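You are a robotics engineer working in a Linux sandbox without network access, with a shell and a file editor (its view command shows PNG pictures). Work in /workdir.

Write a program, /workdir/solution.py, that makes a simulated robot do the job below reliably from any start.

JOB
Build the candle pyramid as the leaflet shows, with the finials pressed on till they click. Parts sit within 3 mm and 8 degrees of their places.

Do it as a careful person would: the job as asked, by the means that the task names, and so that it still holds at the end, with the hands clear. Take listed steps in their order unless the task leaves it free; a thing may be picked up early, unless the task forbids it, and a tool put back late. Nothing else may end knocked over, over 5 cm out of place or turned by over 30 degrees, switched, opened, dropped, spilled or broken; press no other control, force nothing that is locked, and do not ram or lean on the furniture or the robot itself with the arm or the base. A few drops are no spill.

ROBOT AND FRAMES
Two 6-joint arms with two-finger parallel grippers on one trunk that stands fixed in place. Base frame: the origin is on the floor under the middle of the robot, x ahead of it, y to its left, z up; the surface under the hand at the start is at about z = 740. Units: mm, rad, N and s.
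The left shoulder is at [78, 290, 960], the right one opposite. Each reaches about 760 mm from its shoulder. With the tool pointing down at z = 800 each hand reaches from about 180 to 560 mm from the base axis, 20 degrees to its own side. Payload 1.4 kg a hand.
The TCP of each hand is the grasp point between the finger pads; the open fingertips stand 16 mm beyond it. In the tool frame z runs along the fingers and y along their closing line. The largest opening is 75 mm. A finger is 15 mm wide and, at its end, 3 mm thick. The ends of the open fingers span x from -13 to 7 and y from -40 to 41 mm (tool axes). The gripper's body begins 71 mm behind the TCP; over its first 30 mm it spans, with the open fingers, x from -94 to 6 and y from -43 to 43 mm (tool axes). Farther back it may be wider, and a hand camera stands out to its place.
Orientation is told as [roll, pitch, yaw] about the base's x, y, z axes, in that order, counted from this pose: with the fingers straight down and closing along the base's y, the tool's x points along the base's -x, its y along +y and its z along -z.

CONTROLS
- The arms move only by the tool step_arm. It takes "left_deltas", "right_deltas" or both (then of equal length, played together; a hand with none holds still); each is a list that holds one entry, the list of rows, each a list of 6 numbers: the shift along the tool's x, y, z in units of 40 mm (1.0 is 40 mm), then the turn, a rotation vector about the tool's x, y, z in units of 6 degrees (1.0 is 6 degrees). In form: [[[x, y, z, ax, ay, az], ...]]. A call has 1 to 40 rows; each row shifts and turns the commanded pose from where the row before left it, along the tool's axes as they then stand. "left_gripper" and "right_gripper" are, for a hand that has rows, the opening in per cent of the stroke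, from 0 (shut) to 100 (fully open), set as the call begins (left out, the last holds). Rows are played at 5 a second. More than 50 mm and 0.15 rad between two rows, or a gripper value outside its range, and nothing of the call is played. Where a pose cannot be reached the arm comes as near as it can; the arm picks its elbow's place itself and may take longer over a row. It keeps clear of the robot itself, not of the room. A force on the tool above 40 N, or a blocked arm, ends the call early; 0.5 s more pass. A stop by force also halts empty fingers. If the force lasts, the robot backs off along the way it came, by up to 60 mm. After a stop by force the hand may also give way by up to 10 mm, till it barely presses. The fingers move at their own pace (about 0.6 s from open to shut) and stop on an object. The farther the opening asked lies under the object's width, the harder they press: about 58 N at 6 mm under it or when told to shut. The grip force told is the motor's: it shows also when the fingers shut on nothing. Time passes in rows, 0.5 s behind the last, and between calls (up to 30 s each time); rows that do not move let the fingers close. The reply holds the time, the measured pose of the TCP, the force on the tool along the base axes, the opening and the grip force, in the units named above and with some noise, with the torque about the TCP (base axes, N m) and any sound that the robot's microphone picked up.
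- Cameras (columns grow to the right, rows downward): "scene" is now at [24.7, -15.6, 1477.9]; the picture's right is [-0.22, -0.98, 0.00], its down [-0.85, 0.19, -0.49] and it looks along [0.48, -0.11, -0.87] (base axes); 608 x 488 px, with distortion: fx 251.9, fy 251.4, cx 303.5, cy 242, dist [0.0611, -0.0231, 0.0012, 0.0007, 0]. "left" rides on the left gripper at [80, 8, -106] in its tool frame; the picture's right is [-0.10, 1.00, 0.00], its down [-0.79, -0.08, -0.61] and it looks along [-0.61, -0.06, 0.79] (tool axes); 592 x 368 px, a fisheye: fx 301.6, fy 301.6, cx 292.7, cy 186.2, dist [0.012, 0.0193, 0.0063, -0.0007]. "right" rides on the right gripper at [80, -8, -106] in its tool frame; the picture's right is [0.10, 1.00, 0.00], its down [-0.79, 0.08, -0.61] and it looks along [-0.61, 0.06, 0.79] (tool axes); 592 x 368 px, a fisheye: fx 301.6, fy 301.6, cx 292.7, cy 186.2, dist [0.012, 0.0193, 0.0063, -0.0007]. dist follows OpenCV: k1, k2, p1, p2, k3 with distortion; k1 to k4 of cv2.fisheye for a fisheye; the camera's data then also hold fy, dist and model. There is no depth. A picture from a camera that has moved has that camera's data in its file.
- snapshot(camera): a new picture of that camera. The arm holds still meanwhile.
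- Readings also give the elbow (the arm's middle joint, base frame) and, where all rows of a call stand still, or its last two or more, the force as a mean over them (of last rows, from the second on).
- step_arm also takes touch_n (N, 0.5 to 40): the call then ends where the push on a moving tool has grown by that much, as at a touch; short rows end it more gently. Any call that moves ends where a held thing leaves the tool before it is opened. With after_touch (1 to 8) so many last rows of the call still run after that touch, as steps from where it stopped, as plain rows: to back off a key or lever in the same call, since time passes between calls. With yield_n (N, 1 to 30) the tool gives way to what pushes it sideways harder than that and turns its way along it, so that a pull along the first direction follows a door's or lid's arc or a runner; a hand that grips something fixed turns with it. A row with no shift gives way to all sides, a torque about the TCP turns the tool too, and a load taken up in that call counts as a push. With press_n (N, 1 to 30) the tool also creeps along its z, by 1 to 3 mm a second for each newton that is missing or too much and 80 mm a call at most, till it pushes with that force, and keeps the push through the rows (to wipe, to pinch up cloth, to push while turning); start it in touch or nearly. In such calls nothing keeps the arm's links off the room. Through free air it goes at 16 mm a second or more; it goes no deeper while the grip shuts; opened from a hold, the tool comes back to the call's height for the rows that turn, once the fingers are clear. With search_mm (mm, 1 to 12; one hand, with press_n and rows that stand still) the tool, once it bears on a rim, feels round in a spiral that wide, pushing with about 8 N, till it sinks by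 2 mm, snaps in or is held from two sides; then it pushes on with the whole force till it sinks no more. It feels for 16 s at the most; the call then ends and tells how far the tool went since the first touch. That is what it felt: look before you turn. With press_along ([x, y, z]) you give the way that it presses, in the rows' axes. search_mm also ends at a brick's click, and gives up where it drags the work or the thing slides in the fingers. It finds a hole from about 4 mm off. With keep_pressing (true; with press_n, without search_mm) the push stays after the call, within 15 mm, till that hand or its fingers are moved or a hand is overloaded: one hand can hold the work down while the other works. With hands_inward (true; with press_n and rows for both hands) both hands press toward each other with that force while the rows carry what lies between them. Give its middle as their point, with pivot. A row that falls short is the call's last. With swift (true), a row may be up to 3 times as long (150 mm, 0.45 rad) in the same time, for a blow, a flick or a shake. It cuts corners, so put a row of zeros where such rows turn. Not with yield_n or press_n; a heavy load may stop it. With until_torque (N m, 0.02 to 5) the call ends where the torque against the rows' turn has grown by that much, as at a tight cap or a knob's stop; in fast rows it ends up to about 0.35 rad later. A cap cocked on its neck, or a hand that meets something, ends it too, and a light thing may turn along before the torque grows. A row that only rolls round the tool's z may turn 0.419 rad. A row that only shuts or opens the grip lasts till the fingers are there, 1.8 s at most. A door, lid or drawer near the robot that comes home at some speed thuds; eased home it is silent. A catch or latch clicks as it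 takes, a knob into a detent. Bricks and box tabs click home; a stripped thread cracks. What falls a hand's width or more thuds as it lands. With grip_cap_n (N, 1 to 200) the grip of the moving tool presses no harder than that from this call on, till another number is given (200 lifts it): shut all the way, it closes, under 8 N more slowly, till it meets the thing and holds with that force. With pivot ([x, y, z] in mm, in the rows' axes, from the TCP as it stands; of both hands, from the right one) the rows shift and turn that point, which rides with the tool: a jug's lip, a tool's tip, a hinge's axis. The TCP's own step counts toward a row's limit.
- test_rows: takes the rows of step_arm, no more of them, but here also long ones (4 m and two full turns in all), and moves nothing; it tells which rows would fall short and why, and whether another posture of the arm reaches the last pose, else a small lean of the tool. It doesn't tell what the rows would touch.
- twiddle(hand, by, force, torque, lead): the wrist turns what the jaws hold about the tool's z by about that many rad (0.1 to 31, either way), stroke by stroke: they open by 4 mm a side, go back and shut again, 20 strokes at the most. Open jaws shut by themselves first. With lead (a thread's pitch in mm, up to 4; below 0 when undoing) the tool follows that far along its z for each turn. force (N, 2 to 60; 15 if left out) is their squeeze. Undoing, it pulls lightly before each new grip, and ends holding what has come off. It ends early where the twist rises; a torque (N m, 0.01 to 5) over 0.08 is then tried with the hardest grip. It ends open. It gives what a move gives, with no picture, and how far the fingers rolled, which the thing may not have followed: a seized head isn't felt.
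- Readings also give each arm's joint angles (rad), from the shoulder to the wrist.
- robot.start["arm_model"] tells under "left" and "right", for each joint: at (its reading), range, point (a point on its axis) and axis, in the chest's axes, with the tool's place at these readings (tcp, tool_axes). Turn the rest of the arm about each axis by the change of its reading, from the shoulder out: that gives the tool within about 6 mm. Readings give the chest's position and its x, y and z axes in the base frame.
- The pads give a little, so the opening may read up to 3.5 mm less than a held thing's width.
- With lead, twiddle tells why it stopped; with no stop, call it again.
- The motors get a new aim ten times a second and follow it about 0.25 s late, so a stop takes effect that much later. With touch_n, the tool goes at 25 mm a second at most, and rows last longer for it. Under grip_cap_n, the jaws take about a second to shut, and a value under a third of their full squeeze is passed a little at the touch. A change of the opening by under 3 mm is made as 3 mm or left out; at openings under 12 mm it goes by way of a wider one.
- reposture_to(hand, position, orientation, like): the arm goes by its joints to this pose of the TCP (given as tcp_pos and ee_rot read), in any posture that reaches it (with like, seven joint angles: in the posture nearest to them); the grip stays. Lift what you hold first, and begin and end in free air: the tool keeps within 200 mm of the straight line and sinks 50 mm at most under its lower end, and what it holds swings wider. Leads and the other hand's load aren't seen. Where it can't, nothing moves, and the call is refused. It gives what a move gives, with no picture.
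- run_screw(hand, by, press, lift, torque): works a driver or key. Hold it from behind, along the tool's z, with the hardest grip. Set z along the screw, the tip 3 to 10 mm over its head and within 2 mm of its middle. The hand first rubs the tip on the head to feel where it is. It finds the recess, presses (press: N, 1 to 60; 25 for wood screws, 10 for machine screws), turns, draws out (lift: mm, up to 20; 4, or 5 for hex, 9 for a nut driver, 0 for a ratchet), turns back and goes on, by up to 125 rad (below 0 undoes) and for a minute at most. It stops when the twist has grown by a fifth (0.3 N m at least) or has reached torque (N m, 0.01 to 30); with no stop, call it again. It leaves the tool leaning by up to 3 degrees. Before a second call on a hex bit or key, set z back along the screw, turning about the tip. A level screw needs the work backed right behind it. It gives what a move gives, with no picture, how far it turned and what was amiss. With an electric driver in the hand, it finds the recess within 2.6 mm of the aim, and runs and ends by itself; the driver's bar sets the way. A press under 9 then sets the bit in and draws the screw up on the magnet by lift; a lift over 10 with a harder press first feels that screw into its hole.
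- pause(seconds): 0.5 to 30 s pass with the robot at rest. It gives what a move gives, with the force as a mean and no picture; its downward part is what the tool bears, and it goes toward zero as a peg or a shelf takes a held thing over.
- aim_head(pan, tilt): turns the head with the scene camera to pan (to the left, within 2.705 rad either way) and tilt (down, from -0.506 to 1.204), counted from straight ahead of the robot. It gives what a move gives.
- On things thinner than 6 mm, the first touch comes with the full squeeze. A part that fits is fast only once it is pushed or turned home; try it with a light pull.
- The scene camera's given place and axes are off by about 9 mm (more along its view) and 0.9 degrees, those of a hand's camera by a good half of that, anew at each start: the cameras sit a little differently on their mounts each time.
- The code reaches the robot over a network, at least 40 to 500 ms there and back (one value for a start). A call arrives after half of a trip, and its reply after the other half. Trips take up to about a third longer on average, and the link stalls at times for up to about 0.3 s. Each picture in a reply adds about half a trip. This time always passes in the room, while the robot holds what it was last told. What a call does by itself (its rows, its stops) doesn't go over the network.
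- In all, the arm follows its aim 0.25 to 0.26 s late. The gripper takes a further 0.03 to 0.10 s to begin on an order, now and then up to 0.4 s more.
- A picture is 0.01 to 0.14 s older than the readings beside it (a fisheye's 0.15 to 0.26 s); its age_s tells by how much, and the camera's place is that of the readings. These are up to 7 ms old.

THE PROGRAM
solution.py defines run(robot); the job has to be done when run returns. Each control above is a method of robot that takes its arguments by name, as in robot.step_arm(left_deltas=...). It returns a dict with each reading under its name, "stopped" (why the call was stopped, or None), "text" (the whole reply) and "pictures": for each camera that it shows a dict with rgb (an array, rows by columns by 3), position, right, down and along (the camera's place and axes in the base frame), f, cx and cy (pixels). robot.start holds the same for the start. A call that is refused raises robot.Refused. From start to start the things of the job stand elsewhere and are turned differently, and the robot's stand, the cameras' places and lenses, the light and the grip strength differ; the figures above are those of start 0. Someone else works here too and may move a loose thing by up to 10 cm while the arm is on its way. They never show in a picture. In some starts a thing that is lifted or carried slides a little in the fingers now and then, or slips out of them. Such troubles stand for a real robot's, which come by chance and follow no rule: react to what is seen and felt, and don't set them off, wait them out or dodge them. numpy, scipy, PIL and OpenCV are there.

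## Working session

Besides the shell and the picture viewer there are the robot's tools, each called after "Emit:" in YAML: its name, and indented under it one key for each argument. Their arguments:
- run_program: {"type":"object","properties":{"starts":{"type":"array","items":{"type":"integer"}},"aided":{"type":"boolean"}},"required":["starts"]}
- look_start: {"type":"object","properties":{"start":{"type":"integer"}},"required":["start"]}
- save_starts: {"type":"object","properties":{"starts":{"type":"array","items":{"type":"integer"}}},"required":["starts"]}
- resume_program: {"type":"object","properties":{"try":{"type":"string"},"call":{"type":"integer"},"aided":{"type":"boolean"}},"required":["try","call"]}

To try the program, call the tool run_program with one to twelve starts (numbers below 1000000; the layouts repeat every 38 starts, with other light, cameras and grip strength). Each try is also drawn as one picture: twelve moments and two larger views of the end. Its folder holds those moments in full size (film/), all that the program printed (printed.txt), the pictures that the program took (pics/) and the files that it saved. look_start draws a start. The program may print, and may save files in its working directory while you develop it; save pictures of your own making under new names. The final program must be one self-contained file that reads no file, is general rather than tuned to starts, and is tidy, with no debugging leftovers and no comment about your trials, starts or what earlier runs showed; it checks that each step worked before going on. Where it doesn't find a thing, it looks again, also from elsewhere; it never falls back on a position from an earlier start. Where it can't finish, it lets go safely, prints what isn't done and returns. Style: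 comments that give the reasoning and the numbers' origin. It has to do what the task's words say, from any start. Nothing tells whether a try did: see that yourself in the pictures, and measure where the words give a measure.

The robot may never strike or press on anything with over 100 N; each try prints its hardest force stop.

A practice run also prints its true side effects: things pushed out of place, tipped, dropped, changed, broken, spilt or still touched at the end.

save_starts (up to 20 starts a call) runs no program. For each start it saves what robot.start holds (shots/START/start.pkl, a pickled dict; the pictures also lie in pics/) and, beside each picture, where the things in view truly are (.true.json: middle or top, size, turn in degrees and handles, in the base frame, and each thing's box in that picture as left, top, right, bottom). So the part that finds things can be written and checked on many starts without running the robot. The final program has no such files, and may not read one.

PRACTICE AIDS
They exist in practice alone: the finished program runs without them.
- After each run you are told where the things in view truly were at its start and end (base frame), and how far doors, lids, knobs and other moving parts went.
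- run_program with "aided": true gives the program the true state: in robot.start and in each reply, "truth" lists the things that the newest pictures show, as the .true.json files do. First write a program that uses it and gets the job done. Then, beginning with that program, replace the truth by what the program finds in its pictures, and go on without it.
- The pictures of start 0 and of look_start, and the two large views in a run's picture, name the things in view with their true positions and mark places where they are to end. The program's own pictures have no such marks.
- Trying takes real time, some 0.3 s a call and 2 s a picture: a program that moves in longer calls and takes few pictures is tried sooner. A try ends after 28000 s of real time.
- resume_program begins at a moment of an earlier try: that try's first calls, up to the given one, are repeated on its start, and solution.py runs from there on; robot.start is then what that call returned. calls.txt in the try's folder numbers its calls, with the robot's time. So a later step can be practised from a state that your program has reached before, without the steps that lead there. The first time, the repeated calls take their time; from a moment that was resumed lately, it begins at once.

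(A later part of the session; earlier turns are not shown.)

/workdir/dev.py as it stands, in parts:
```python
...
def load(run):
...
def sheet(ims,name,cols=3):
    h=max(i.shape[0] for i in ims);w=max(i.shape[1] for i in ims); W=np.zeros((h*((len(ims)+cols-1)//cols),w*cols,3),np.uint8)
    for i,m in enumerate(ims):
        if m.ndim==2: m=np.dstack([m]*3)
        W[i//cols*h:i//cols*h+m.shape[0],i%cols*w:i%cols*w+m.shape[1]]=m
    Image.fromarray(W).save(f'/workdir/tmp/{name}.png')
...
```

```bash
cd /workdir; grep -v "74.9 0" runs/011*/printed.txt | cut -c1-110 | head -100; cat > a5.py <<'E'
from dev import *
log,cs=load('011_start10')
sheet([c.rgb[::-1,::-1][60:,150:470] for c in cs[:25]],'a',5)
sheet([c.rgb[::-1,::-1][60:,150:470] for c in cs[25:]],'b',5)
E
python3 a5.py
```

```text
  sync [ 3.34 -1.81  0.22]
3 r at [ 364.62 -202.57  970.9 ] err [-1.31 -1.57  0.93] [7.8, 3.2, 4.1] 40.0 0.2 
  sync [2.82 0.2  0.25]
5 r at [ 360.48 -202.88  807.85] err [-5.44 -1.87 -3.1 ] [-0.3, 0.4, 2.9] 40.0 0.1 
8 r at [ 363.19 -201.32  767.05] err [-2.72 -0.31  1.09] [0.4, -0.3, 7.4] 40.0 0.1 
11 r at [ 364.38 -200.63  766.91] err [-1.52  0.38  0.95] [-0.3, 1.2, 1.9] 0.0 41.9 
12 r at [ 362.97 -201.13  793.33] err [-2.93 -0.12 -2.62] [-1.2, 0.5, -5.6] 0.0 41.3 
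13 r at [ 368.48 -199.73  972.37] err [ 2.55  1.27 -2.6 ] [-0.2, 0.2, -4.8] 0.0 41.9 
14 r at [396.2   22.32 982.18] err [-3.75  2.35 -2.79] [-11.5, -10.9, -8.2] 0.0 41.6 
  sync [-0.29 -0.67  2.44]
Traceback (most recent call last):
  File "solution.py", line 91, in run
    try: main(x)
         ~~~~^^^
  File "solution.py", line 145, in main
    show(R,L,[366,-201,766],18,15,40,[-10],190)
    ~~~~^^^^^^^^^^^^^^^^^^^^^^^^^^^^^^^^^^^^^^^
  File "solution.py", line 140, in show
    for d in dz: view(o,S+[0,0,d],sd*50,65,dist)
                 ~~~~^^^^^^^^^^^^^^^^^^^^^^^^^^^
  File "solution.py", line 134, in view
    a.jnt(np.array(P)-Rr@(np.array([80,0,-106])+dist*np.array([-np.sin(an),0,np.cos(an)])),Rr); x.call('pause'
    ~~~~~^^^^^^^^^^^^^^^^^^^^^^^^^^^^^^^^^^^^^^^^^^^^^^^^^^^^^^^^^^^^^^^^^^^^^^^^^^^^^^^^^^^^^
  File "solution.py", line 122, in jnt
    r=s.follow([s.des+(q-s.des)*(i+1)/n for i in range(n)],**k); s.sync(); return r
                                                                 ~~~~~~^^
  File "solution.py", line 125, in sync
    s.x.call('reposture_to',hand=s.h,position=[float(v) for v in p],orientation=[float(v) for v in Rot.from_ma
    ~~~~~~~~^^^^^^^^^^^^^^^^^^^^^^^^^^^^^^^^^^^^^^^^^^^^^^^^^^^^^^^^^^^^^^^^^^^^^^^^^^^^^^^^^^^^^^^^^^^^^^^^^^
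  File "solution.py", line 57, in call
    r=getattr(s.robot,name)(**k); s.log.append((name,k,r,dict(s.cmd)))
Refused: it found no way there; nothing movedTraceback (most recent call last):
  File "/workdir/a5.py", line 4, in <module>
    sheet([c.rgb[::-1,::-1][60:,150:470] for c in cs[25:]],'b',5)
    ~~~~~^^^^^^^^^^^^^^^^^^^^^^^^^^^^^^^^^^^^^^^^^^^^^^^^^^^^^^^^
  File "/workdir/dev.py", line 14, in sheet
    h=max(i.shape[0] for i in ims);w=max(i.shape[1] for i in ims); W=np.zeros((h*((len(ims)+cols-1)//cols),w*cols,3),np.uint8)
ValueError: max() iterable argument is empty
```

View /workdir/tmp/a.png

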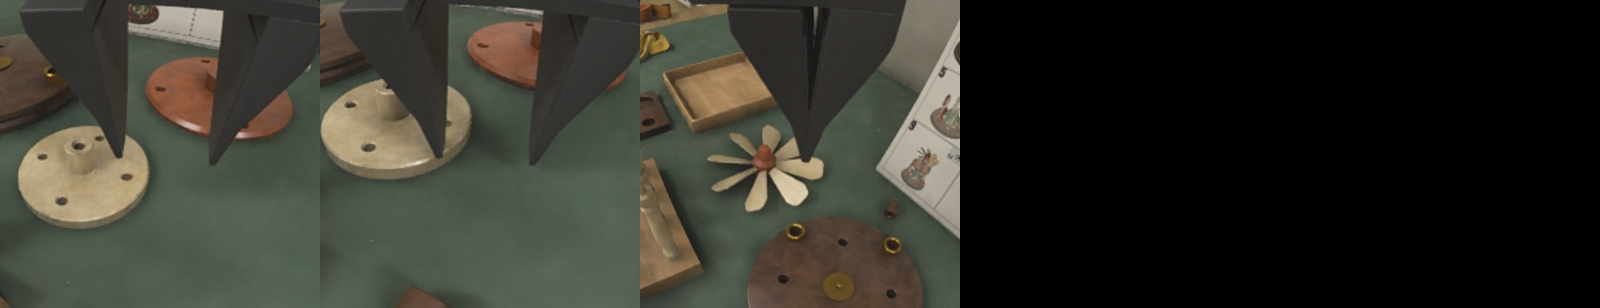

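View /workdir/tmp/b.png

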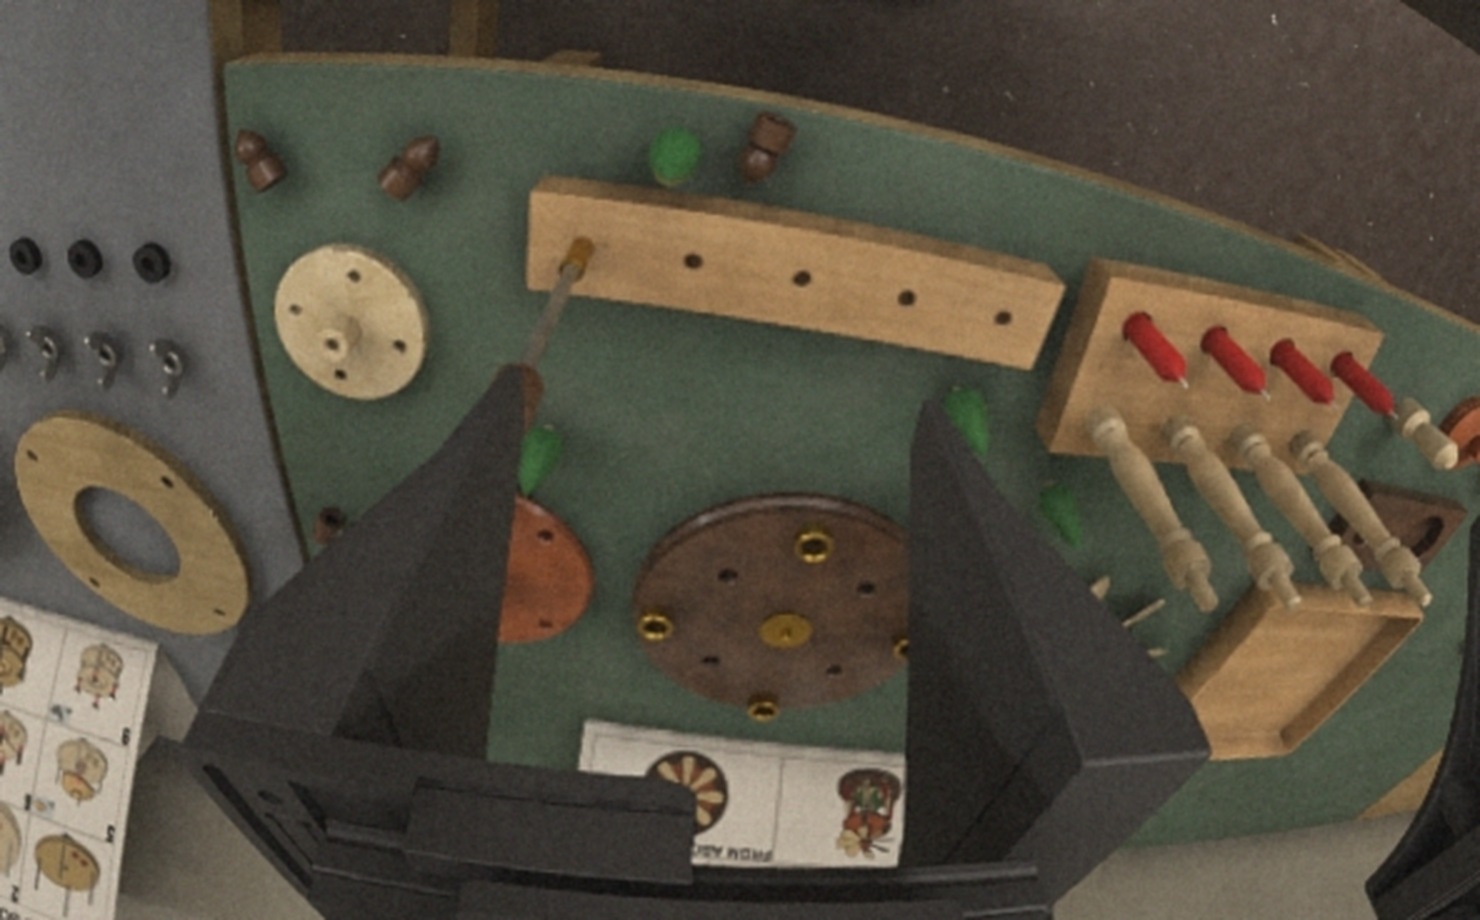

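```bash
cd /workdir && ls -la && cat kin.py xlib.py xlib2.py exp.py
```

```text
total 104
drwxr-xr-x  7 agent agent 4096 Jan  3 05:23 .
drwxr-xr-x 22 root  root  4096 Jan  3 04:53 ..
-rw-r--r--  1 agent agent  352 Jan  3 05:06 a1.py
-rw-r--r--  1 agent agent 2737 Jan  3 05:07 a2.py
-rw-r--r--  1 agent agent 1772 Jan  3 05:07 a3.py
-rw-r--r--  1 agent agent 3111 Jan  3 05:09 a4.py
-rw-r--r--  1 agent agent 3125 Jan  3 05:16 a4b.py
-rw-r--r--  1 agent agent  169 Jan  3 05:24 a5.py
-rw-r--r--  1 agent agent  627 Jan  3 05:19 a6.py
-rw-r--r--  1 agent agent 1598 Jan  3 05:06 cam.py
-rw-r--r--  1 agent agent 2382 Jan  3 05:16 dev.py
-rw-r--r--  1 agent agent 1575 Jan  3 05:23 exp.py
-rw-r--r--  1 agent agent 1967 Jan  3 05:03 kin.py
-rw-r--r--  1 agent agent  580 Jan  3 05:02 kin_test.py
-rw-r--r--  1 agent agent  678 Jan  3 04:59 lay.py
-rw-r--r--  1 agent agent 1043 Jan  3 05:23 mock.py
drwxr-xr-x  2 agent agent 4096 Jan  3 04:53 pics
drwxr-xr-x 14 agent agent 4096 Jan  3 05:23 runs
drwxr-xr-x 40 agent agent 4096 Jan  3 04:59 shots
-rw-r--r--  1 agent agent 8273 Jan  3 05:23 solution.py
drwxr-xr-x  3 agent agent 4096 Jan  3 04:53 start0
drwxr-xr-x  2 agent agent 4096 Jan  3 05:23 tmp
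-rw-r--r--  1 agent agent 2567 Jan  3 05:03 xlib.py
-rw-r--r--  1 agent agent 2164 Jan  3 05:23 xlib2.py
import numpy as np, pickle, time, cv2
from scipy.spatial.transform import Rotation as Rot
np.set_printoptions(precision=2,suppress=True,linewidth=170)
R0=np.diag([-1.,1,-1])
SIDE={'left':1,'right':-1}
def rx(a): c,s=np.cos(a),np.sin(a); return np.array([[1,0,0],[0,c,-s],[0,s,c]])
def ry(a): c,s=np.cos(a),np.sin(a); return np.array([[c,0,s],[0,1,0],[-s,0,c]])
def rz(a): c,s=np.cos(a),np.sin(a); return np.array([[c,-s,0],[s,c,0],[0,0,1]])
L1,L2,DL=264.,np.hypot(60,245),np.arctan2(60,245)
TOOL=np.array([44.,0,166.4])
LO=np.array([-2.5,-1.535,DL,-1.535,-1.535,-2.059]);HI=np.array([2.5,2.059,3.05,1.535,1.535,2.059])
def fk(h,q):
    ph=q[1]+q[2]+q[3]; e=q[1]+q[2]-DL
    r=20+L1*np.sin(q[1])+L2*np.sin(e)+74*np.sin(ph); z=960+L1*np.cos(q[1])+L2*np.cos(e)+74*np.cos(ph)
    R=rz(q[0])@ry(ph)@rx(q[4])@rz(q[5])
    return np.array([60+r*np.cos(q[0]),300*SIDE[h]+r*np.sin(q[0]),z])+R@TOOL,R
def ik(h,p,R,margin=0.):
    W=p-R@TOOL-[60,300*SIDE[h],960]
    a=np.arctan2(W[1],W[0]); M=rz(-a)@R
    b5=-np.arcsin(np.clip(M[1,2],-1,1)); ph=np.arctan2(M[0,2],M[2,2])%(2*np.pi); b6=np.arctan2(M[1,0],M[1,1])
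    r=np.hypot(W[0],W[1])-20-74*np.sin(ph); z=W[2]-74*np.cos(ph)
    c=(r*r+z*z-L1*L1-L2*L2)/(2*L1*L2)
    if abs(c)>1: return None
    e=np.arccos(c); q2=np.arctan2(r,z)-np.arctan2(L2*np.sin(e),L1+L2*c)
    q=np.array([a,q2,e+DL,ph-q2-e-DL,b5,b6])
    return q if np.all(q>LO+margin) and np.all(q<HI-margin) else None
def joints(r,h):
    q=r[h+'_joint angles']; s=-SIDE[h]
    return np.array([s*q[0],q[1],q[3],q[4],s*(q[5]-np.pi/2),s*q[6]])
def pose(r,h):
    return np.array(r[h+'_tcp_pos']), Rot.from_euler('xyz',r[h+'_ee_rot']).as_matrix()@R0
def att(head,pitch,roll=0):
    return rz(np.radians(head))@ry(-np.radians(pitch))@R0@rz(np.radians(roll))
def jac(h,q):
    p,R=fk(h,q);J=np.zeros((6,6))
    for i in range(6):
        d=np.zeros(6);d[i]=1e-6;p2,R2=fk(h,q+d)
        J[:3,i]=(p2-p)/1e-6;J[3:,i]=Rot.from_matrix(R2@R.T).as_rotvec()/1e-6
    return J
def rows_of(poses):
    out=[]
    for (p,R),(p2,R2) in zip(poses,poses[1:]):
        out.append([float(v) for v in (*(R.T@(p2-p)/40),*(np.degrees(Rot.from_matrix(R.T@R2).as_rotvec())/6))])
    return out
def line(p,R,p2,R2,mm,deg):
    rv=Rot.from_matrix(R.T@R2).as_rotvec()
    n=int(max(1,np.ceil(np.linalg.norm(p2-p)/mm),np.ceil(np.degrees(np.linalg.norm(rv))/deg)))
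    return [(p+(p2-p)*i/n,R@Rot.from_rotvec(rv*i/n).as_matrix()) for i in range(1,n+1)]
KNOWN=('time_s','left_','right_','chest','head pan','right joints','left joints')
def extra(r): return ' / '.join(l for l in r['text'].split('\n') if not l.startswith(KNOWN))
class X:
    def __init__(s,robot):
        s.robot=robot; s.r=robot.start
        s.cmd={h:pose(s.r,h) for h in('left','right')}
        s.log=[('start',{},robot.start,dict(s.cmd))]; s.quiet=False
    def call(s,name,**k):
        r=getattr(s.robot,name)(**k); s.log.append((name,k,r,dict(s.cmd)))
        if 'time_s' in r: s.r=r
        return r
    def play(s,h,poses,grip=None,tag='',**k):
        for p,R in poses:
            if ik(h,p,R) is None: print('UNREACH',h,p,tag); return None
        rw=rows_of([s.cmd[h]]+poses); s.cmd[h]=poses[-1]
        if grip is not None: k[h+'_gripper']=grip
        for i in range(0,len(rw),40):
            r=s.call('step_arm',**{h+'_deltas':[rw[i:i+40]]},**k)
            if extra(r): print('   ',extra(r))
        if not s.quiet: s.show(tag,h,r)
        return r
    def go(s,h,p,e=(0,0),mm=20,deg=5,**k):
        return s.play(h,line(*s.cmd[h],np.array(p,float),att(*e) if len(np.shape(e))==1 else e,mm,deg),tag='go %s'%np.array(p,float),**k)
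    def goq(s,h,q2,**k):
        q=ik(h,*s.cmd[h]); n=1
        while True:
            poses=[fk(h,q+(q2-q)*i/n) for i in range(n+1)]
            rw=np.array(rows_of(poses))
            if np.linalg.norm(rw[:,:3],axis=1).max()<.7 and np.linalg.norm(rw[:,3:],axis=1).max()<1.1: break
            n+=1
        return s.play(h,poses[1:],tag='goq %s'%poses[-1][0],**k)
    def goj(s,h,p,e=(0,0),**k):
        q2=ik(h,np.array(p,float),att(*e) if len(np.shape(e))==1 else e,.02)
        if q2 is None: print('UNREACH',h,p,e); return None
        return s.goq(h,q2,**k)
    def show(s,t,h,r):
        print(len(s.log)-1,h[0],t,'->',r[h+'_tcp_pos'],np.degrees(r[h+'_ee_rot']).round(1),r[h+'_wrist_force'],r[h+'_opening'],r[h+'_finger_force'],r['stopped'] or '')
    def snap(s,c):
        return s.call('snapshot',camera=c)
    def save(s): pickle.dump(s.log,open('log.pkl','wb'))
def run(robot):
    x=X(robot)
    try: main(x)
    finally: x.save()
def grav(h,q):
    ph=q[1]+q[2]+q[3]; e=q[1]+q[2]-DL
    R=ry(ph)@rx(q[4]); g=R@[0,0,80]
    r4=74*np.sin(ph)+g[0]; r3=r4+L2*np.sin(e); r2=r3+L1*np.sin(q[1])
    t5=np.cross(g,[0,0,-1])@ry(ph)[:,0]
    return np.array([0,(r2-350)/400,(r3-250)/250,r4/150,t5/80,0])
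BAND=np.array([10,22,14,24,20,18])/1000
class A:
    def __init__(s,x,h,cal):
        s.x=x;s.h=h;s.X=cal[h]; s.des=ik(h,*x.cmd[h]); s.s=np.zeros(6)
    def true(s,q=None):
        if q is None: q=ik(s.h,*pose(s.x.r,s.h),-.2)
        X=s.X;p,R=fk(s.h,q+np.radians(X['off']+X['g']*grav(s.h,q)+X['bl']*s.s)); return p+X['sh'],R
    def inv(s,p,R):
        X=s.X;q=ik(s.h,p-X['sh'],R,-.1); assert q is not None,(p,R)
        return q-np.radians(X['off']+X['g']*grav(s.h,q))
    def follow(s,qs,**k):
        P=[s.x.cmd[s.h]]
        for q in qs:
            d=q-s.des; s.s=np.clip(s.s+d/.003,-1,1); s.des=q
            P+=line(*P[-1],*fk(s.h,q+BAND*np.clip(d/.001,-1,1)-np.radians(s.X['bl'])*s.s),45,8)
        s.x.quiet=True; r=s.x.play(s.h,P[1:],**k); assert r is not None
        print(len(s.x.log)-1,s.h[0],'at',s.true()[0],'err',s.true()[0]-s.true(s.des-np.radians(s.X['bl'])*s.s)[0],r[s.h+'_wrist_force'],r[s.h+'_opening'],r[s.h+'_finger_force'],r['stopped'] or '')
        return r
    def lin(s,p,R=None,mm=12,**k):
        ss=s.s;s.s=0;p0,Ra=s.true(s.des);s.s=ss
        return s.follow([s.inv(*a) for a in line(p0,Ra,np.array(p,float),Ra if R is None else R,mm,5)],**k)
    def jnt(s,p,R,**k):
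        q=s.inv(np.array(p,float),R); n=int(max(np.abs(q-s.des).max()/.1,np.linalg.norm(s.true(s.des)[0]-p)/25))+1
        r=s.follow([s.des+(q-s.des)*(i+1)/n for i in range(n)],**k); s.sync(); return r
    def sync(s):
        p,R=s.x.cmd[s.h]; a=s.true()[0]
        s.x.call('reposture_to',hand=s.h,position=[float(v) for v in p],orientation=[float(v) for v in Rot.from_matrix(R@R0).as_euler('xyz')],like=s.x.r[s.h+'_joint angles']); print('  sync',s.true()[0]-a)
    def grip(s,mm,**k): return s.follow([s.des]*3,grip=mm/.75,**k)
def mount(h):
    s=SIDE[h]; U,_,V=np.linalg.svd(np.array([[-.0975*s,-.7878,-.6081],[.9952,-.0772*s,-.0596*s],[0,-.611,.7916]])); return np.array([80,8.*s,-106]),U@V
def main(x):
    cal=pickle.load(open('/workdir/tmp/cal_start10.pkl','rb')); snap=x.snap
    L,R=A(x,'left',cal),A(x,'right',cal)
    def view(a,P,head,pitch,dist,ang=17):
        Rr=att(head,pitch); an=np.radians(ang)
        a.jnt(np.array(P)-Rr@(np.array([80,0,-106])+dist*np.array([-np.sin(an),0,np.cos(an)])),Rr); x.call('pause',seconds=.5); snap(a.h)
    def show(a,o,P,head,pitch,op,dz,dist=170):
        sd=SIDE[a.h]; Rr=att(head,pitch)
        a.jnt([P[0],P[1],970],Rr,grip=op/.75); a.lin([P[0],P[1],P[2]+45],mm=20); x.call('pause',seconds=.5);snap(a.h); a.lin(P,mm=8);x.call('pause',seconds=.5);snap(a.h)
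        a.grip(0); a.lin([P[0],P[1],P[2]+30],mm=6);a.lin([P[0],P[1],975],mm=20)
        S=np.array([400,-sd*20,985.]); a.jnt(S,att(-sd*50,pitch)); x.call('pause',seconds=.5);snap(a.h)
        for d in dz: view(o,S+[0,0,d],sd*50,65,dist)
        a.jnt(S,att(-sd*90,pitch+40)); x.call('pause',seconds=.5);snap(o.h)
        a.jnt(S,att(-sd*50,pitch)); o.jnt([330,-sd*200,1030],att(sd*20,40))
        a.jnt([P[0],P[1],975],Rr);a.lin([P[0],P[1],P[2]+30],mm=20); a.lin(P,mm=5); a.grip(op);snap(a.h); a.lin([P[0],P[1],970],mm=15)
    L.jnt([330,200,1030],att(-20,40))
    show(R,L,[366,-201,766],18,15,40,[-10],190)
    show(R,L,[320,10,768],50,15,40,[0])
    show(R,L,[518,-202,765],12,15,50,[-10],210)
    R.jnt([330,-200,1030],att(20,40))
    show(L,R,[480,217,782],-12,15,40,[-15],240)
    show(L,R,[258,133,803],-80,15,32,[-30])
    show(L,R,[312,133,865],0,15,36,[-20,-90])
    L.jnt([330,200,1030],att(-20,40))
    show(R,L,[258,-134,886],40,15,36,[-20,-120])
```

```bash
cd /workdir && cat cam.py dev.py mock.py a2.py a4.py a4b.py; ls runs; ls runs/011_start10
```

```text
class Cam:
    def __init__(s,pic):
        s.rgb=pic['rgb']; s.f=np.array([pic['f'],pic.get('fy',pic['f'])]); s.c=np.array([pic['cx'],pic['cy']]); s.k=np.array(pic['dist']); s.fish=pic['model']=='fisheye'
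        s.p=np.array(pic['position'],float); U,_,V=np.linalg.svd(np.array([pic['right'],pic['down'],pic['along']]).T); s.R=U@V
    def pix(s,X):
        k=s.k
        if s.fish:
            r=np.hypot(X[...,0],X[...,1])+1e-12; t=np.arctan2(r,X[...,2]); u=t*t
            return X[...,:2]*(t*(1+u*(k[0]+u*(k[1]+u*(k[2]+u*k[3]))))/r)[...,None]*s.f+s.c
        x,y=X[...,0]/X[...,2],X[...,1]/X[...,2]; u=x*x+y*y; g=1+u*(k[0]+u*(k[1]+u*k[4]))
        return np.stack([x*g+2*k[2]*x*y+k[3]*(u+2*x*x),y*g+k[2]*(u+2*y*y)+2*k[3]*x*y],-1)*s.f+s.c
    def proj(s,P): return s.pix((P-s.p)@s.R)
    def ray_c(s,uv):
        uv=np.asarray(uv,float); d=(uv-s.c)/s.f; m=d.copy()
        for _ in range(12):
            if s.fish:
                t=np.linalg.norm(m,axis=-1,keepdims=True)+1e-12; X=np.concatenate([m/t*np.sin(t),np.cos(t)],-1)
            else: X=np.concatenate([m,np.ones_like(m[...,:1])],-1)
            m=m+(uv-s.pix(X))/s.f
        return X/np.linalg.norm(X,axis=-1,keepdims=True)
    def ray(s,uv): return s.ray_c(uv)@s.R.T
    def at_z(s,uv,z):
        d=s.ray(uv); return s.p+d*((z-s.p[2])/d[...,2])[...,None]
    def ortho(s,x0,x1,y0,y1,z,res=1.):
        xs=np.arange(x1,x0,-res);ys=np.arange(y1,y0,-res)
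        P=np.stack(np.broadcast_arrays(xs[:,None],ys[None],z),-1).astype(float)
        uv=s.proj(P).astype(np.float32)
        return cv2.remap(s.rgb,uv,None,cv2.INTER_CUBIC),uv
exec(open('/workdir/kin.py').read()); exec(open('/workdir/cam.py').read())
import glob,sys,json
from PIL import Image
def load(run):
    log=pickle.load(open(glob.glob(f'/workdir/runs/{run}/log.pkl')[0],'rb')); out=[]; last=None
    for i,(n,k,r,cmd) in enumerate(log):
        if 'time_s' in r: last=r
        if n=='snapshot':
            h=k['camera']; c=Cam(r['pictures'][h]); c.h=h; c.r=last; c.cmd=cmd; c.i=i; c.truth=r.get('truth')
            if h!='scene': c.q=ik(h,*pose(last,h),-.2)
            out.append(c)
    return log,out
def sheet(ims,name,cols=3):
    h=max(i.shape[0] for i in ims);w=max(i.shape[1] for i in ims); W=np.zeros((h*((len(ims)+cols-1)//cols),w*cols,3),np.uint8)
    for i,m in enumerate(ims):
        if m.ndim==2: m=np.dstack([m]*3)
        W[i//cols*h:i//cols*h+m.shape[0],i%cols*w:i%cols*w+m.shape[1]]=m
    Image.fromarray(W).save(f'/workdir/tmp/{name}.png')
def mount(h):
    s=SIDE[h]; U,_,V=np.linalg.svd(np.array([[-.0975*s,-.7878,-.6081],[.9952,-.0772*s,-.0596*s],[0,-.611,.7916]])); return np.array([80,8.*s,-106]),U@V
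def grav(h,q):
    ph=q[1]+q[2]+q[3]; e=q[1]+q[2]-DL
    R=ry(ph)@rx(q[4]); g=R@[0,0,80]
    r4=74*np.sin(ph)+g[0]; r3=r4+L2*np.sin(e); r2=r3+L1*np.sin(q[1])
    t5=np.cross(g,[0,0,-1])@ry(ph)[:,0]
    return np.array([0,(r2-350)/400,(r3-250)/250,r4/150,t5/80,0])
def true_tool(h,q,X,s=0):
    p,R=fk(h,q+np.radians(X['off']+X['g']*grav(h,q)+X['bl']*s)); return p+X['sh'],R
def set_true(c,cal):
    X=cal[c.h]; p,R=true_tool(c.h,c.q,X); mp,mR=mount(c.h)
    c.p,c.R=p+R@(mp+X['mt']),R@Rot.from_rotvec(np.radians(X['mr'])).as_matrix()@mR
def rect(c,O,U,V,ur,vr,res=.25,grid=10,gain=1,gamma=1):
    us=np.arange(ur[0],ur[1],res);vs=np.arange(vr[0],vr[1],res)
    P=O+us[None,:,None]*U+vs[:,None,None]*V
    o=cv2.remap(c.rgb,c.proj(P).astype(np.float32),None,cv2.INTER_CUBIC); o=np.clip((o/255.)**gamma*gain*255,0,255).astype(np.uint8); g=o.copy()
    for u in range(int(np.ceil(ur[0]/grid))*grid,int(ur[1]),grid):
        x=int(round((u-ur[0])/res)); cv2.line(g,(x,0),(x,9999),(255,255,0) if u else (255,0,0),1); cv2.putText(o,str(u),(x+1,10),0,.35,(255,255,255))
    for v in range(int(np.ceil(vr[0]/grid))*grid,int(vr[1]),grid):
        y=int(round((v-vr[0])/res)); cv2.line(g,(0,y),(9999,y),(255,255,0) if v else (255,0,0),1); cv2.putText(o,str(v),(0,y-1),0,.35,(255,255,255))
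    return (o*.75+g*.25).astype(np.uint8)
import sys,pickle,json,runpy,os
exec(open('/workdir/kin.py').read())
class M:
    class Refused(Exception): pass
    def __init__(s,n):
        s.start=pickle.load(open(f'/workdir/shots/{n}/start.pkl','rb')); s.start['truth']=json.load(open(f'/workdir/shots/{n}/pics/000_scene.true.json'))['things']
        s.r=dict(s.start); s.c={h:pose(s.r,h) for h in SIDE}
    def rep(s):
        r=dict(s.r); r['text']=''
        for h in SIDE: r[h+'_tcp_pos']=list(s.c[h][0]); r[h+'_ee_rot']=list(Rot.from_matrix(s.c[h][1]@R0).as_euler('xyz'))
        return r
    def step_arm(s,**k):
        for h in SIDE:
            for row in k.get(h+'_deltas',[[]])[0]:
                p,R=s.c[h]; row=np.array(row); assert np.linalg.norm(row[:3])<1.25 and np.linalg.norm(row[3:])<1.43
                s.c[h]=p+R@row[:3]*40,R@Rot.from_rotvec(np.radians(row[3:]*6)).as_matrix()
        return s.rep()
    def __getattr__(s,n): return lambda **k:s.rep()
os.chdir('/workdir/tmp'); runpy.run_path('/workdir/solution.py')['run'](M(int(sys.argv[1]))); print('mock ok')
from dev import *
from scipy.optimize import least_squares
from scipy import ndimage as ni
def marks(truth):
    T={t['name'].split()[-1]:t for t in truth}; L=[]
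    def ring(n,R,a0,z,r):
        for k in range(4):
            a=np.radians(T[n]['yaw']+a0+90*k); L.append([T[n]['centre'][0]+R*np.cos(a),T[n]['centre'][1]+R*np.sin(a),z,r])
    ring('base',58,45,760,4);ring('crown',58,45,750,4);ring('turntable',30,0,748,3)
    a=np.radians(T['shaft']['yaw']+180)
    for k in range(1,5): L.append([T['shaft']['centre'][0]+48*k*np.cos(a),T['shaft']['centre'][1]+48*k*np.sin(a),764,3])
    return np.array(L),np.array(T['base']['centre'][:2]+[763])
def blobs(c,B):
    x0,x1,y0,y1=B[0]-300,B[0]+250,B[1]-450,B[1]+200
    o,uv=c.ortho(x0,x1,y0,y1,755,.5); o=o.astype(np.float32)
    g=np.log(o[...,0]+8); d=cv2.GaussianBlur(g,(0,0),9)-cv2.GaussianBlur(g,(0,0),5)
    pk=(d==ni.maximum_filter(d,15))&(d>.07)&(ni.minimum_filter(o[...,0],25)>0)
    out=[]
    for i,j in zip(*np.nonzero(pk)):
        if min(i,j)<14 or i>d.shape[0]-15 or j>d.shape[1]-15: continue
        H=np.array([[d[i+3,j]+d[i-3,j]-2*d[i,j],(d[i+3,j+3]+d[i-3,j-3]-d[i+3,j-3]-d[i-3,j+3])/4],[0,d[i,j+3]+d[i,j-3]-2*d[i,j]]]);H[1,0]=H[0,1]
        e=np.linalg.eigvalsh(H)
        if e[1]/e[0]<.35: continue
        di=(d[i+1,j]-d[i-1,j])/2/(2*d[i,j]-d[i+1,j]-d[i-1,j]);dj=(d[i,j+1]-d[i,j-1])/2/(2*d[i,j]-d[i,j+1]-d[i,j-1])
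        out.append([x1-(i+di)*.5,y1-(j+dj)*.5,755])
    y=cv2.GaussianBlur(np.log(o[...,1]+8)-np.log(o[...,2]+8)-np.maximum(0,np.log(o[...,1]+8)-np.log(o[...,0]+8))*3,(0,0),18)
    i,j=np.unravel_index(y.argmax(),y.shape)
    return c.proj(np.array(out)),c.proj(np.array([x1-i*.5,y1-j*.5,755]))
res={}
for run in('006_start8','006_start10','006_start21'):
    log,cs=load(run); L,B=marks(log[0][2]['truth']); obs=[]
    for c in cs[1:]:
        b,w=blobs(c,B); p0,Rr=c.p.copy(),c.R.copy(); tcp=pose(c.r,c.h)[0]
        def setp(v):
            D=Rot.from_rotvec(v[:3]).as_matrix(); c.R=D@Rr; c.p=tcp+D@(p0-tcp)+v[3:]
        def f(v,P,uv):
            setp(v); return np.r_[(c.proj(P)-uv).ravel(),v[:3]/.05,v[3:]/6]
        v=least_squares(f,np.zeros(6),args=(B[None],w[None])).x
        for g,n in((7,4),(8,16),(5,16),(3,16)):
            setp(v);D=np.linalg.norm(c.proj(L[:n,:3])[:,None]-b,axis=2); ok=np.nonzero(D.min(1)<g)[0]; m=b[D.argmin(1)[ok]]
            v=least_squares(f,v,args=(np.r_[L[ok,:3],B[None]],np.r_[m,w[None]]),loss='soft_l1').x
        setp(v); e=c.proj(L[ok,:3])-m
        if run=='006_start8': print(c.h,len(ok),'%.2f'%e.std(),np.degrees(v[:3]),v[3:],c.q)
        if len(ok)>=9 and e.std()<1: obs.append(dict(h=c.h,q=c.q,qc=ik(c.h,*c.cmd[c.h]),ok=ok,m=m,v=v,i=c.i))
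    res[run]=(L,obs)
pickle.dump(res,open('tmp/obs.pkl','wb'))
from dev import *
from scipy.optimize import least_squares
res=pickle.load(open('tmp/obs.pkl','rb'))
def mount(h):
    s=SIDE[h]; U,_,V=np.linalg.svd(np.array([[-.0975*s,-.7878,-.6081],[.9952,-.0772*s,-.0596*s],[0,-.611,.7916]])); return np.array([80,8.*s,-106]),U@V
def grav(h,q):
    ph=q[1]+q[2]+q[3]; e=q[1]+q[2]-DL
    R=ry(ph)@rx(q[4]); g=R@[0,0,80]
    r4=74*np.sin(ph)+g[0]; r3=r4+L2*np.sin(e); r2=r3+L1*np.sin(q[1])
    t5=np.cross(g,[0,0,-1])@ry(ph)[:,0]
    return np.array([0,(r2-350)/400,(r3-250)/250,r4/150,t5/80,0])
G=dict(off=[6]*6,mt=[5]*3,mr=[.5]*3,g=[2]*6,bl=[.5]*6,gain=[2]*6,sh=[30]*3,l1=[30]*3,l4=[30]*3,l5=[30]*3,r4=[5]*3,r0=[3]*3,mz=[100],ln=[10,10])
E=lambda s,a:Rot.from_euler(s,a[:,None]).as_matrix()
def model(h,D,X):
    q=D['q']+np.radians(X['off']+X['g']*D['g']+X['bl']*D['s']+X['gain']*(D['q']-[0,.4,1.4,1,0,0]))
    ph=q[:,1]+q[:,2]+q[:,3]; e=q[:,1]+q[:,2]-DL
    R1=Rot.from_rotvec(np.radians(X['r0'])).as_matrix()@E('z',q[:,0]);R4=R1@E('y',ph)@Rot.from_rotvec(np.radians(X['r4'])).as_matrix();R5=R4@E('x',q[:,4]);R=R5@E('z',q[:,5])
    a,b=L1+X['ln'][0],L2+X['ln'][1]
    v=np.stack([20+a*np.sin(q[:,1])+b*np.sin(e),0*e,a*np.cos(q[:,1])+b*np.cos(e)],1)+X['l1']
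    mp,mR=mount(h)
    p=[60,300*SIDE[h],960]+X['sh']+np.einsum('nij,nj->ni',R1,v)+R4@([0,0,74]+X['l4'])+R5@X['l5']+R@(TOOL+mp+X['mt']+[0,0,X['mz'][0]])
    return p,R@Rot.from_rotvec(np.radians(X['mr'])).as_matrix()@mR
for run,(L,obs) in res.items():
  log,cs=load(run); C={c.i:c for c in cs}; DD={}
  L[:4,2]=759;L[4:8,2]=748;L[8:12,2]=750;L[12:,2]=765; L[12:,1]-=np.arange(1,5)*.8
  for h in SIDE:
    O=[o for o in obs if o['h']==h and len(o['ok'])>=11]
    DD[h]=dict(q=np.array([o['q'] for o in O]),g=np.array([grav(h,o['q']) for o in O]),s=np.array([np.tanh((o['qc']-o['q'])/.004) for o in O]),n=np.concatenate([[i]*len(o['ok']) for i,o in enumerate(O)]),ok=np.concatenate([o['ok'] for o in O]),m=np.concatenate([o['m'] for o in O]),c=C[O[0]['i']])
    S=[]
    for o in O:
        qs=[joints(r,h) for n,k,r,cmd in log[:o['i']] if n=='pause']
        S.append(np.clip((qs[-1]-qs[-2])/.005,-1,1) if len(qs)>1 else np.sign(o['qc']-o['q']))
    DD[h]['s']=np.array(S)
  b=['off','mt','mr','bl']
  for use in(b,b+['g'],b+['g','sh'],b+['g','l4'],b+['g','l5'],b+['g','mz'],b+['g','gain'],list(G)):
    sig=np.concatenate([G[k] for k in use]);n=len(sig)
    def un(x):
        X={k:np.zeros(len(G[k])) for k in G};i=0
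        for k in use: X[k]=x[i:i+len(G[k])];i+=len(G[k])
        return X
    def f(x):
        P=L[:,:3]+x[2*n:].reshape(-1,3); r=[]
        for i,h in enumerate(SIDE):
            D=DD[h];p,R=model(h,D,un(x[i*n:i*n+n]))
            r.append((D['c'].pix(np.einsum('ni,nij->nj',P[D['ok']]-p[D['n']],R[D['n']]))-D['m']).ravel()/.3)
        return np.concatenate(r+[x[:n]/sig,x[n:2*n]/sig,x[2*n:]/.7])
    s=least_squares(f,np.zeros(2*n+48),method='lm'); e=s.fun[:-2*n-48]*.3
    print(run,use[4:],'rms %.2f med %.2f cost %.0f'%(e.std(),np.median(abs(e))*1.48,s.cost))
    if len(use) in(5,len(G)):
      for k in(0,n): print('   ',' '.join(f'{a}{v}' for a,v in un(s.x[k:k+n]).items() if a in use))
from dev import *
from scipy.optimize import least_squares
res=pickle.load(open('tmp/obs.pkl','rb'))
def mount(h):
    s=SIDE[h]; U,_,V=np.linalg.svd(np.array([[-.0975*s,-.7878,-.6081],[.9952,-.0772*s,-.0596*s],[0,-.611,.7916]])); return np.array([80,8.*s,-106]),U@V
def grav(h,q):
    ph=q[1]+q[2]+q[3]; e=q[1]+q[2]-DL
    R=ry(ph)@rx(q[4]); g=R@[0,0,80]
    r4=74*np.sin(ph)+g[0]; r3=r4+L2*np.sin(e); r2=r3+L1*np.sin(q[1])
    t5=np.cross(g,[0,0,-1])@ry(ph)[:,0]
    return np.array([0,(r2-350)/400,(r3-250)/250,r4/150,t5/80,0])
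G=dict(off=[6]*6,mt=[5]*3,mr=[.5]*3,g=[.7]*6,bl=[.5]*6,gain=[2]*6,sh=[30]*3,l1=[30]*3,l4=[30]*3,l5=[30]*3,r4=[5]*3,r0=[3]*3,mz=[100],ln=[10,10])
E=lambda s,a:Rot.from_euler(s,a[:,None]).as_matrix()
def model(h,D,X):
    q=D['q']+np.radians(X['off']+X['g']*D['g']+X['bl']*D['s']+X['gain']*(D['q']-[0,.4,1.4,1,0,0]))
    ph=q[:,1]+q[:,2]+q[:,3]; e=q[:,1]+q[:,2]-DL
    R1=Rot.from_rotvec(np.radians(X['r0'])).as_matrix()@E('z',q[:,0]);R4=R1@E('y',ph)@Rot.from_rotvec(np.radians(X['r4'])).as_matrix();R5=R4@E('x',q[:,4]);R=R5@E('z',q[:,5])
    a,b=L1+X['ln'][0],L2+X['ln'][1]
    v=np.stack([20+a*np.sin(q[:,1])+b*np.sin(e),0*e,a*np.cos(q[:,1])+b*np.cos(e)],1)+X['l1']
    mp,mR=mount(h)
    p=[60,300*SIDE[h],960]+X['sh']+np.einsum('nij,nj->ni',R1,v)+R4@([0,0,74]+X['l4'])+R5@X['l5']+R@(TOOL+mp+X['mt']+[0,0,X['mz'][0]])
    return p,R@Rot.from_rotvec(np.radians(X['mr'])).as_matrix()@mR
for run,(L,obs) in res.items():
  log,cs=load(run); C={c.i:c for c in cs}; DD={}
  L[:4,2]=759;L[4:8,2]=748;L[8:12,2]=750;L[12:,2]=765; L[12:,1]-=np.arange(1,5)*.8
  for h in SIDE:
    O=[o for o in obs if o['h']==h and len(o['ok'])>=11]
    DD[h]=dict(q=np.array([o['q'] for o in O]),g=np.array([grav(h,o['q']) for o in O]),s=np.array([np.tanh((o['qc']-o['q'])/.004) for o in O]),n=np.concatenate([[i]*len(o['ok']) for i,o in enumerate(O)]),ok=np.concatenate([o['ok'] for o in O]),m=np.concatenate([o['m'] for o in O]),c=C[O[0]['i']])
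    S=[]
    for o in O:
        qs=[joints(r,h) for n,k,r,cmd in log[:o['i']] if n=='pause']
        S.append(np.clip((qs[-1]-qs[-2])/.005,-1,1) if len(qs)>1 else np.sign(o['qc']-o['q']))
    DD[h]['s']=np.array(S)
  b=['off','mt','mr','bl']
  for use in(b+['g','sh'],):
    sig=np.concatenate([G[k] for k in use]);n=len(sig)
    def un(x):
        X={k:np.zeros(len(G[k])) for k in G};i=0
        for k in use: X[k]=x[i:i+len(G[k])];i+=len(G[k])
        return X
    def f(x):
        P=L[:,:3]+x[2*n:].reshape(-1,3); r=[]
        for i,h in enumerate(SIDE):
            D=DD[h];p,R=model(h,D,un(x[i*n:i*n+n]))
            r.append((D['c'].pix(np.einsum('ni,nij->nj',P[D['ok']]-p[D['n']],R[D['n']]))-D['m']).ravel()/.3)
        return np.concatenate(r+[x[:n]/sig,x[n:2*n]/sig,x[2*n:]/.7])
    s=least_squares(f,np.zeros(2*n+48),method='lm'); e=s.fun[:-2*n-48]*.3
    print(run,use[4:],'rms %.2f med %.2f cost %.0f'%(e.std(),np.median(abs(e))*1.48,s.cost))
    pickle.dump({h:un(s.x[i*n:i*n+n]) for i,h in enumerate(SIDE)},open('tmp/cal_'+run[4:]+'.pkl','wb'))
    if 1:
      for k in(0,n): print('   ',' '.join(f'{a}{v}' for a,v in un(s.x[k:k+n]).items() if a in use))
002_start1
004_start1
005_start1
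006_start10
006_start21
006_start8
007_start10
008_start10
008_start8
009_start10
010_start10
011_start10
calls.txt
film
film.png
log.pkl
pics
printed.txt
solution.py
```

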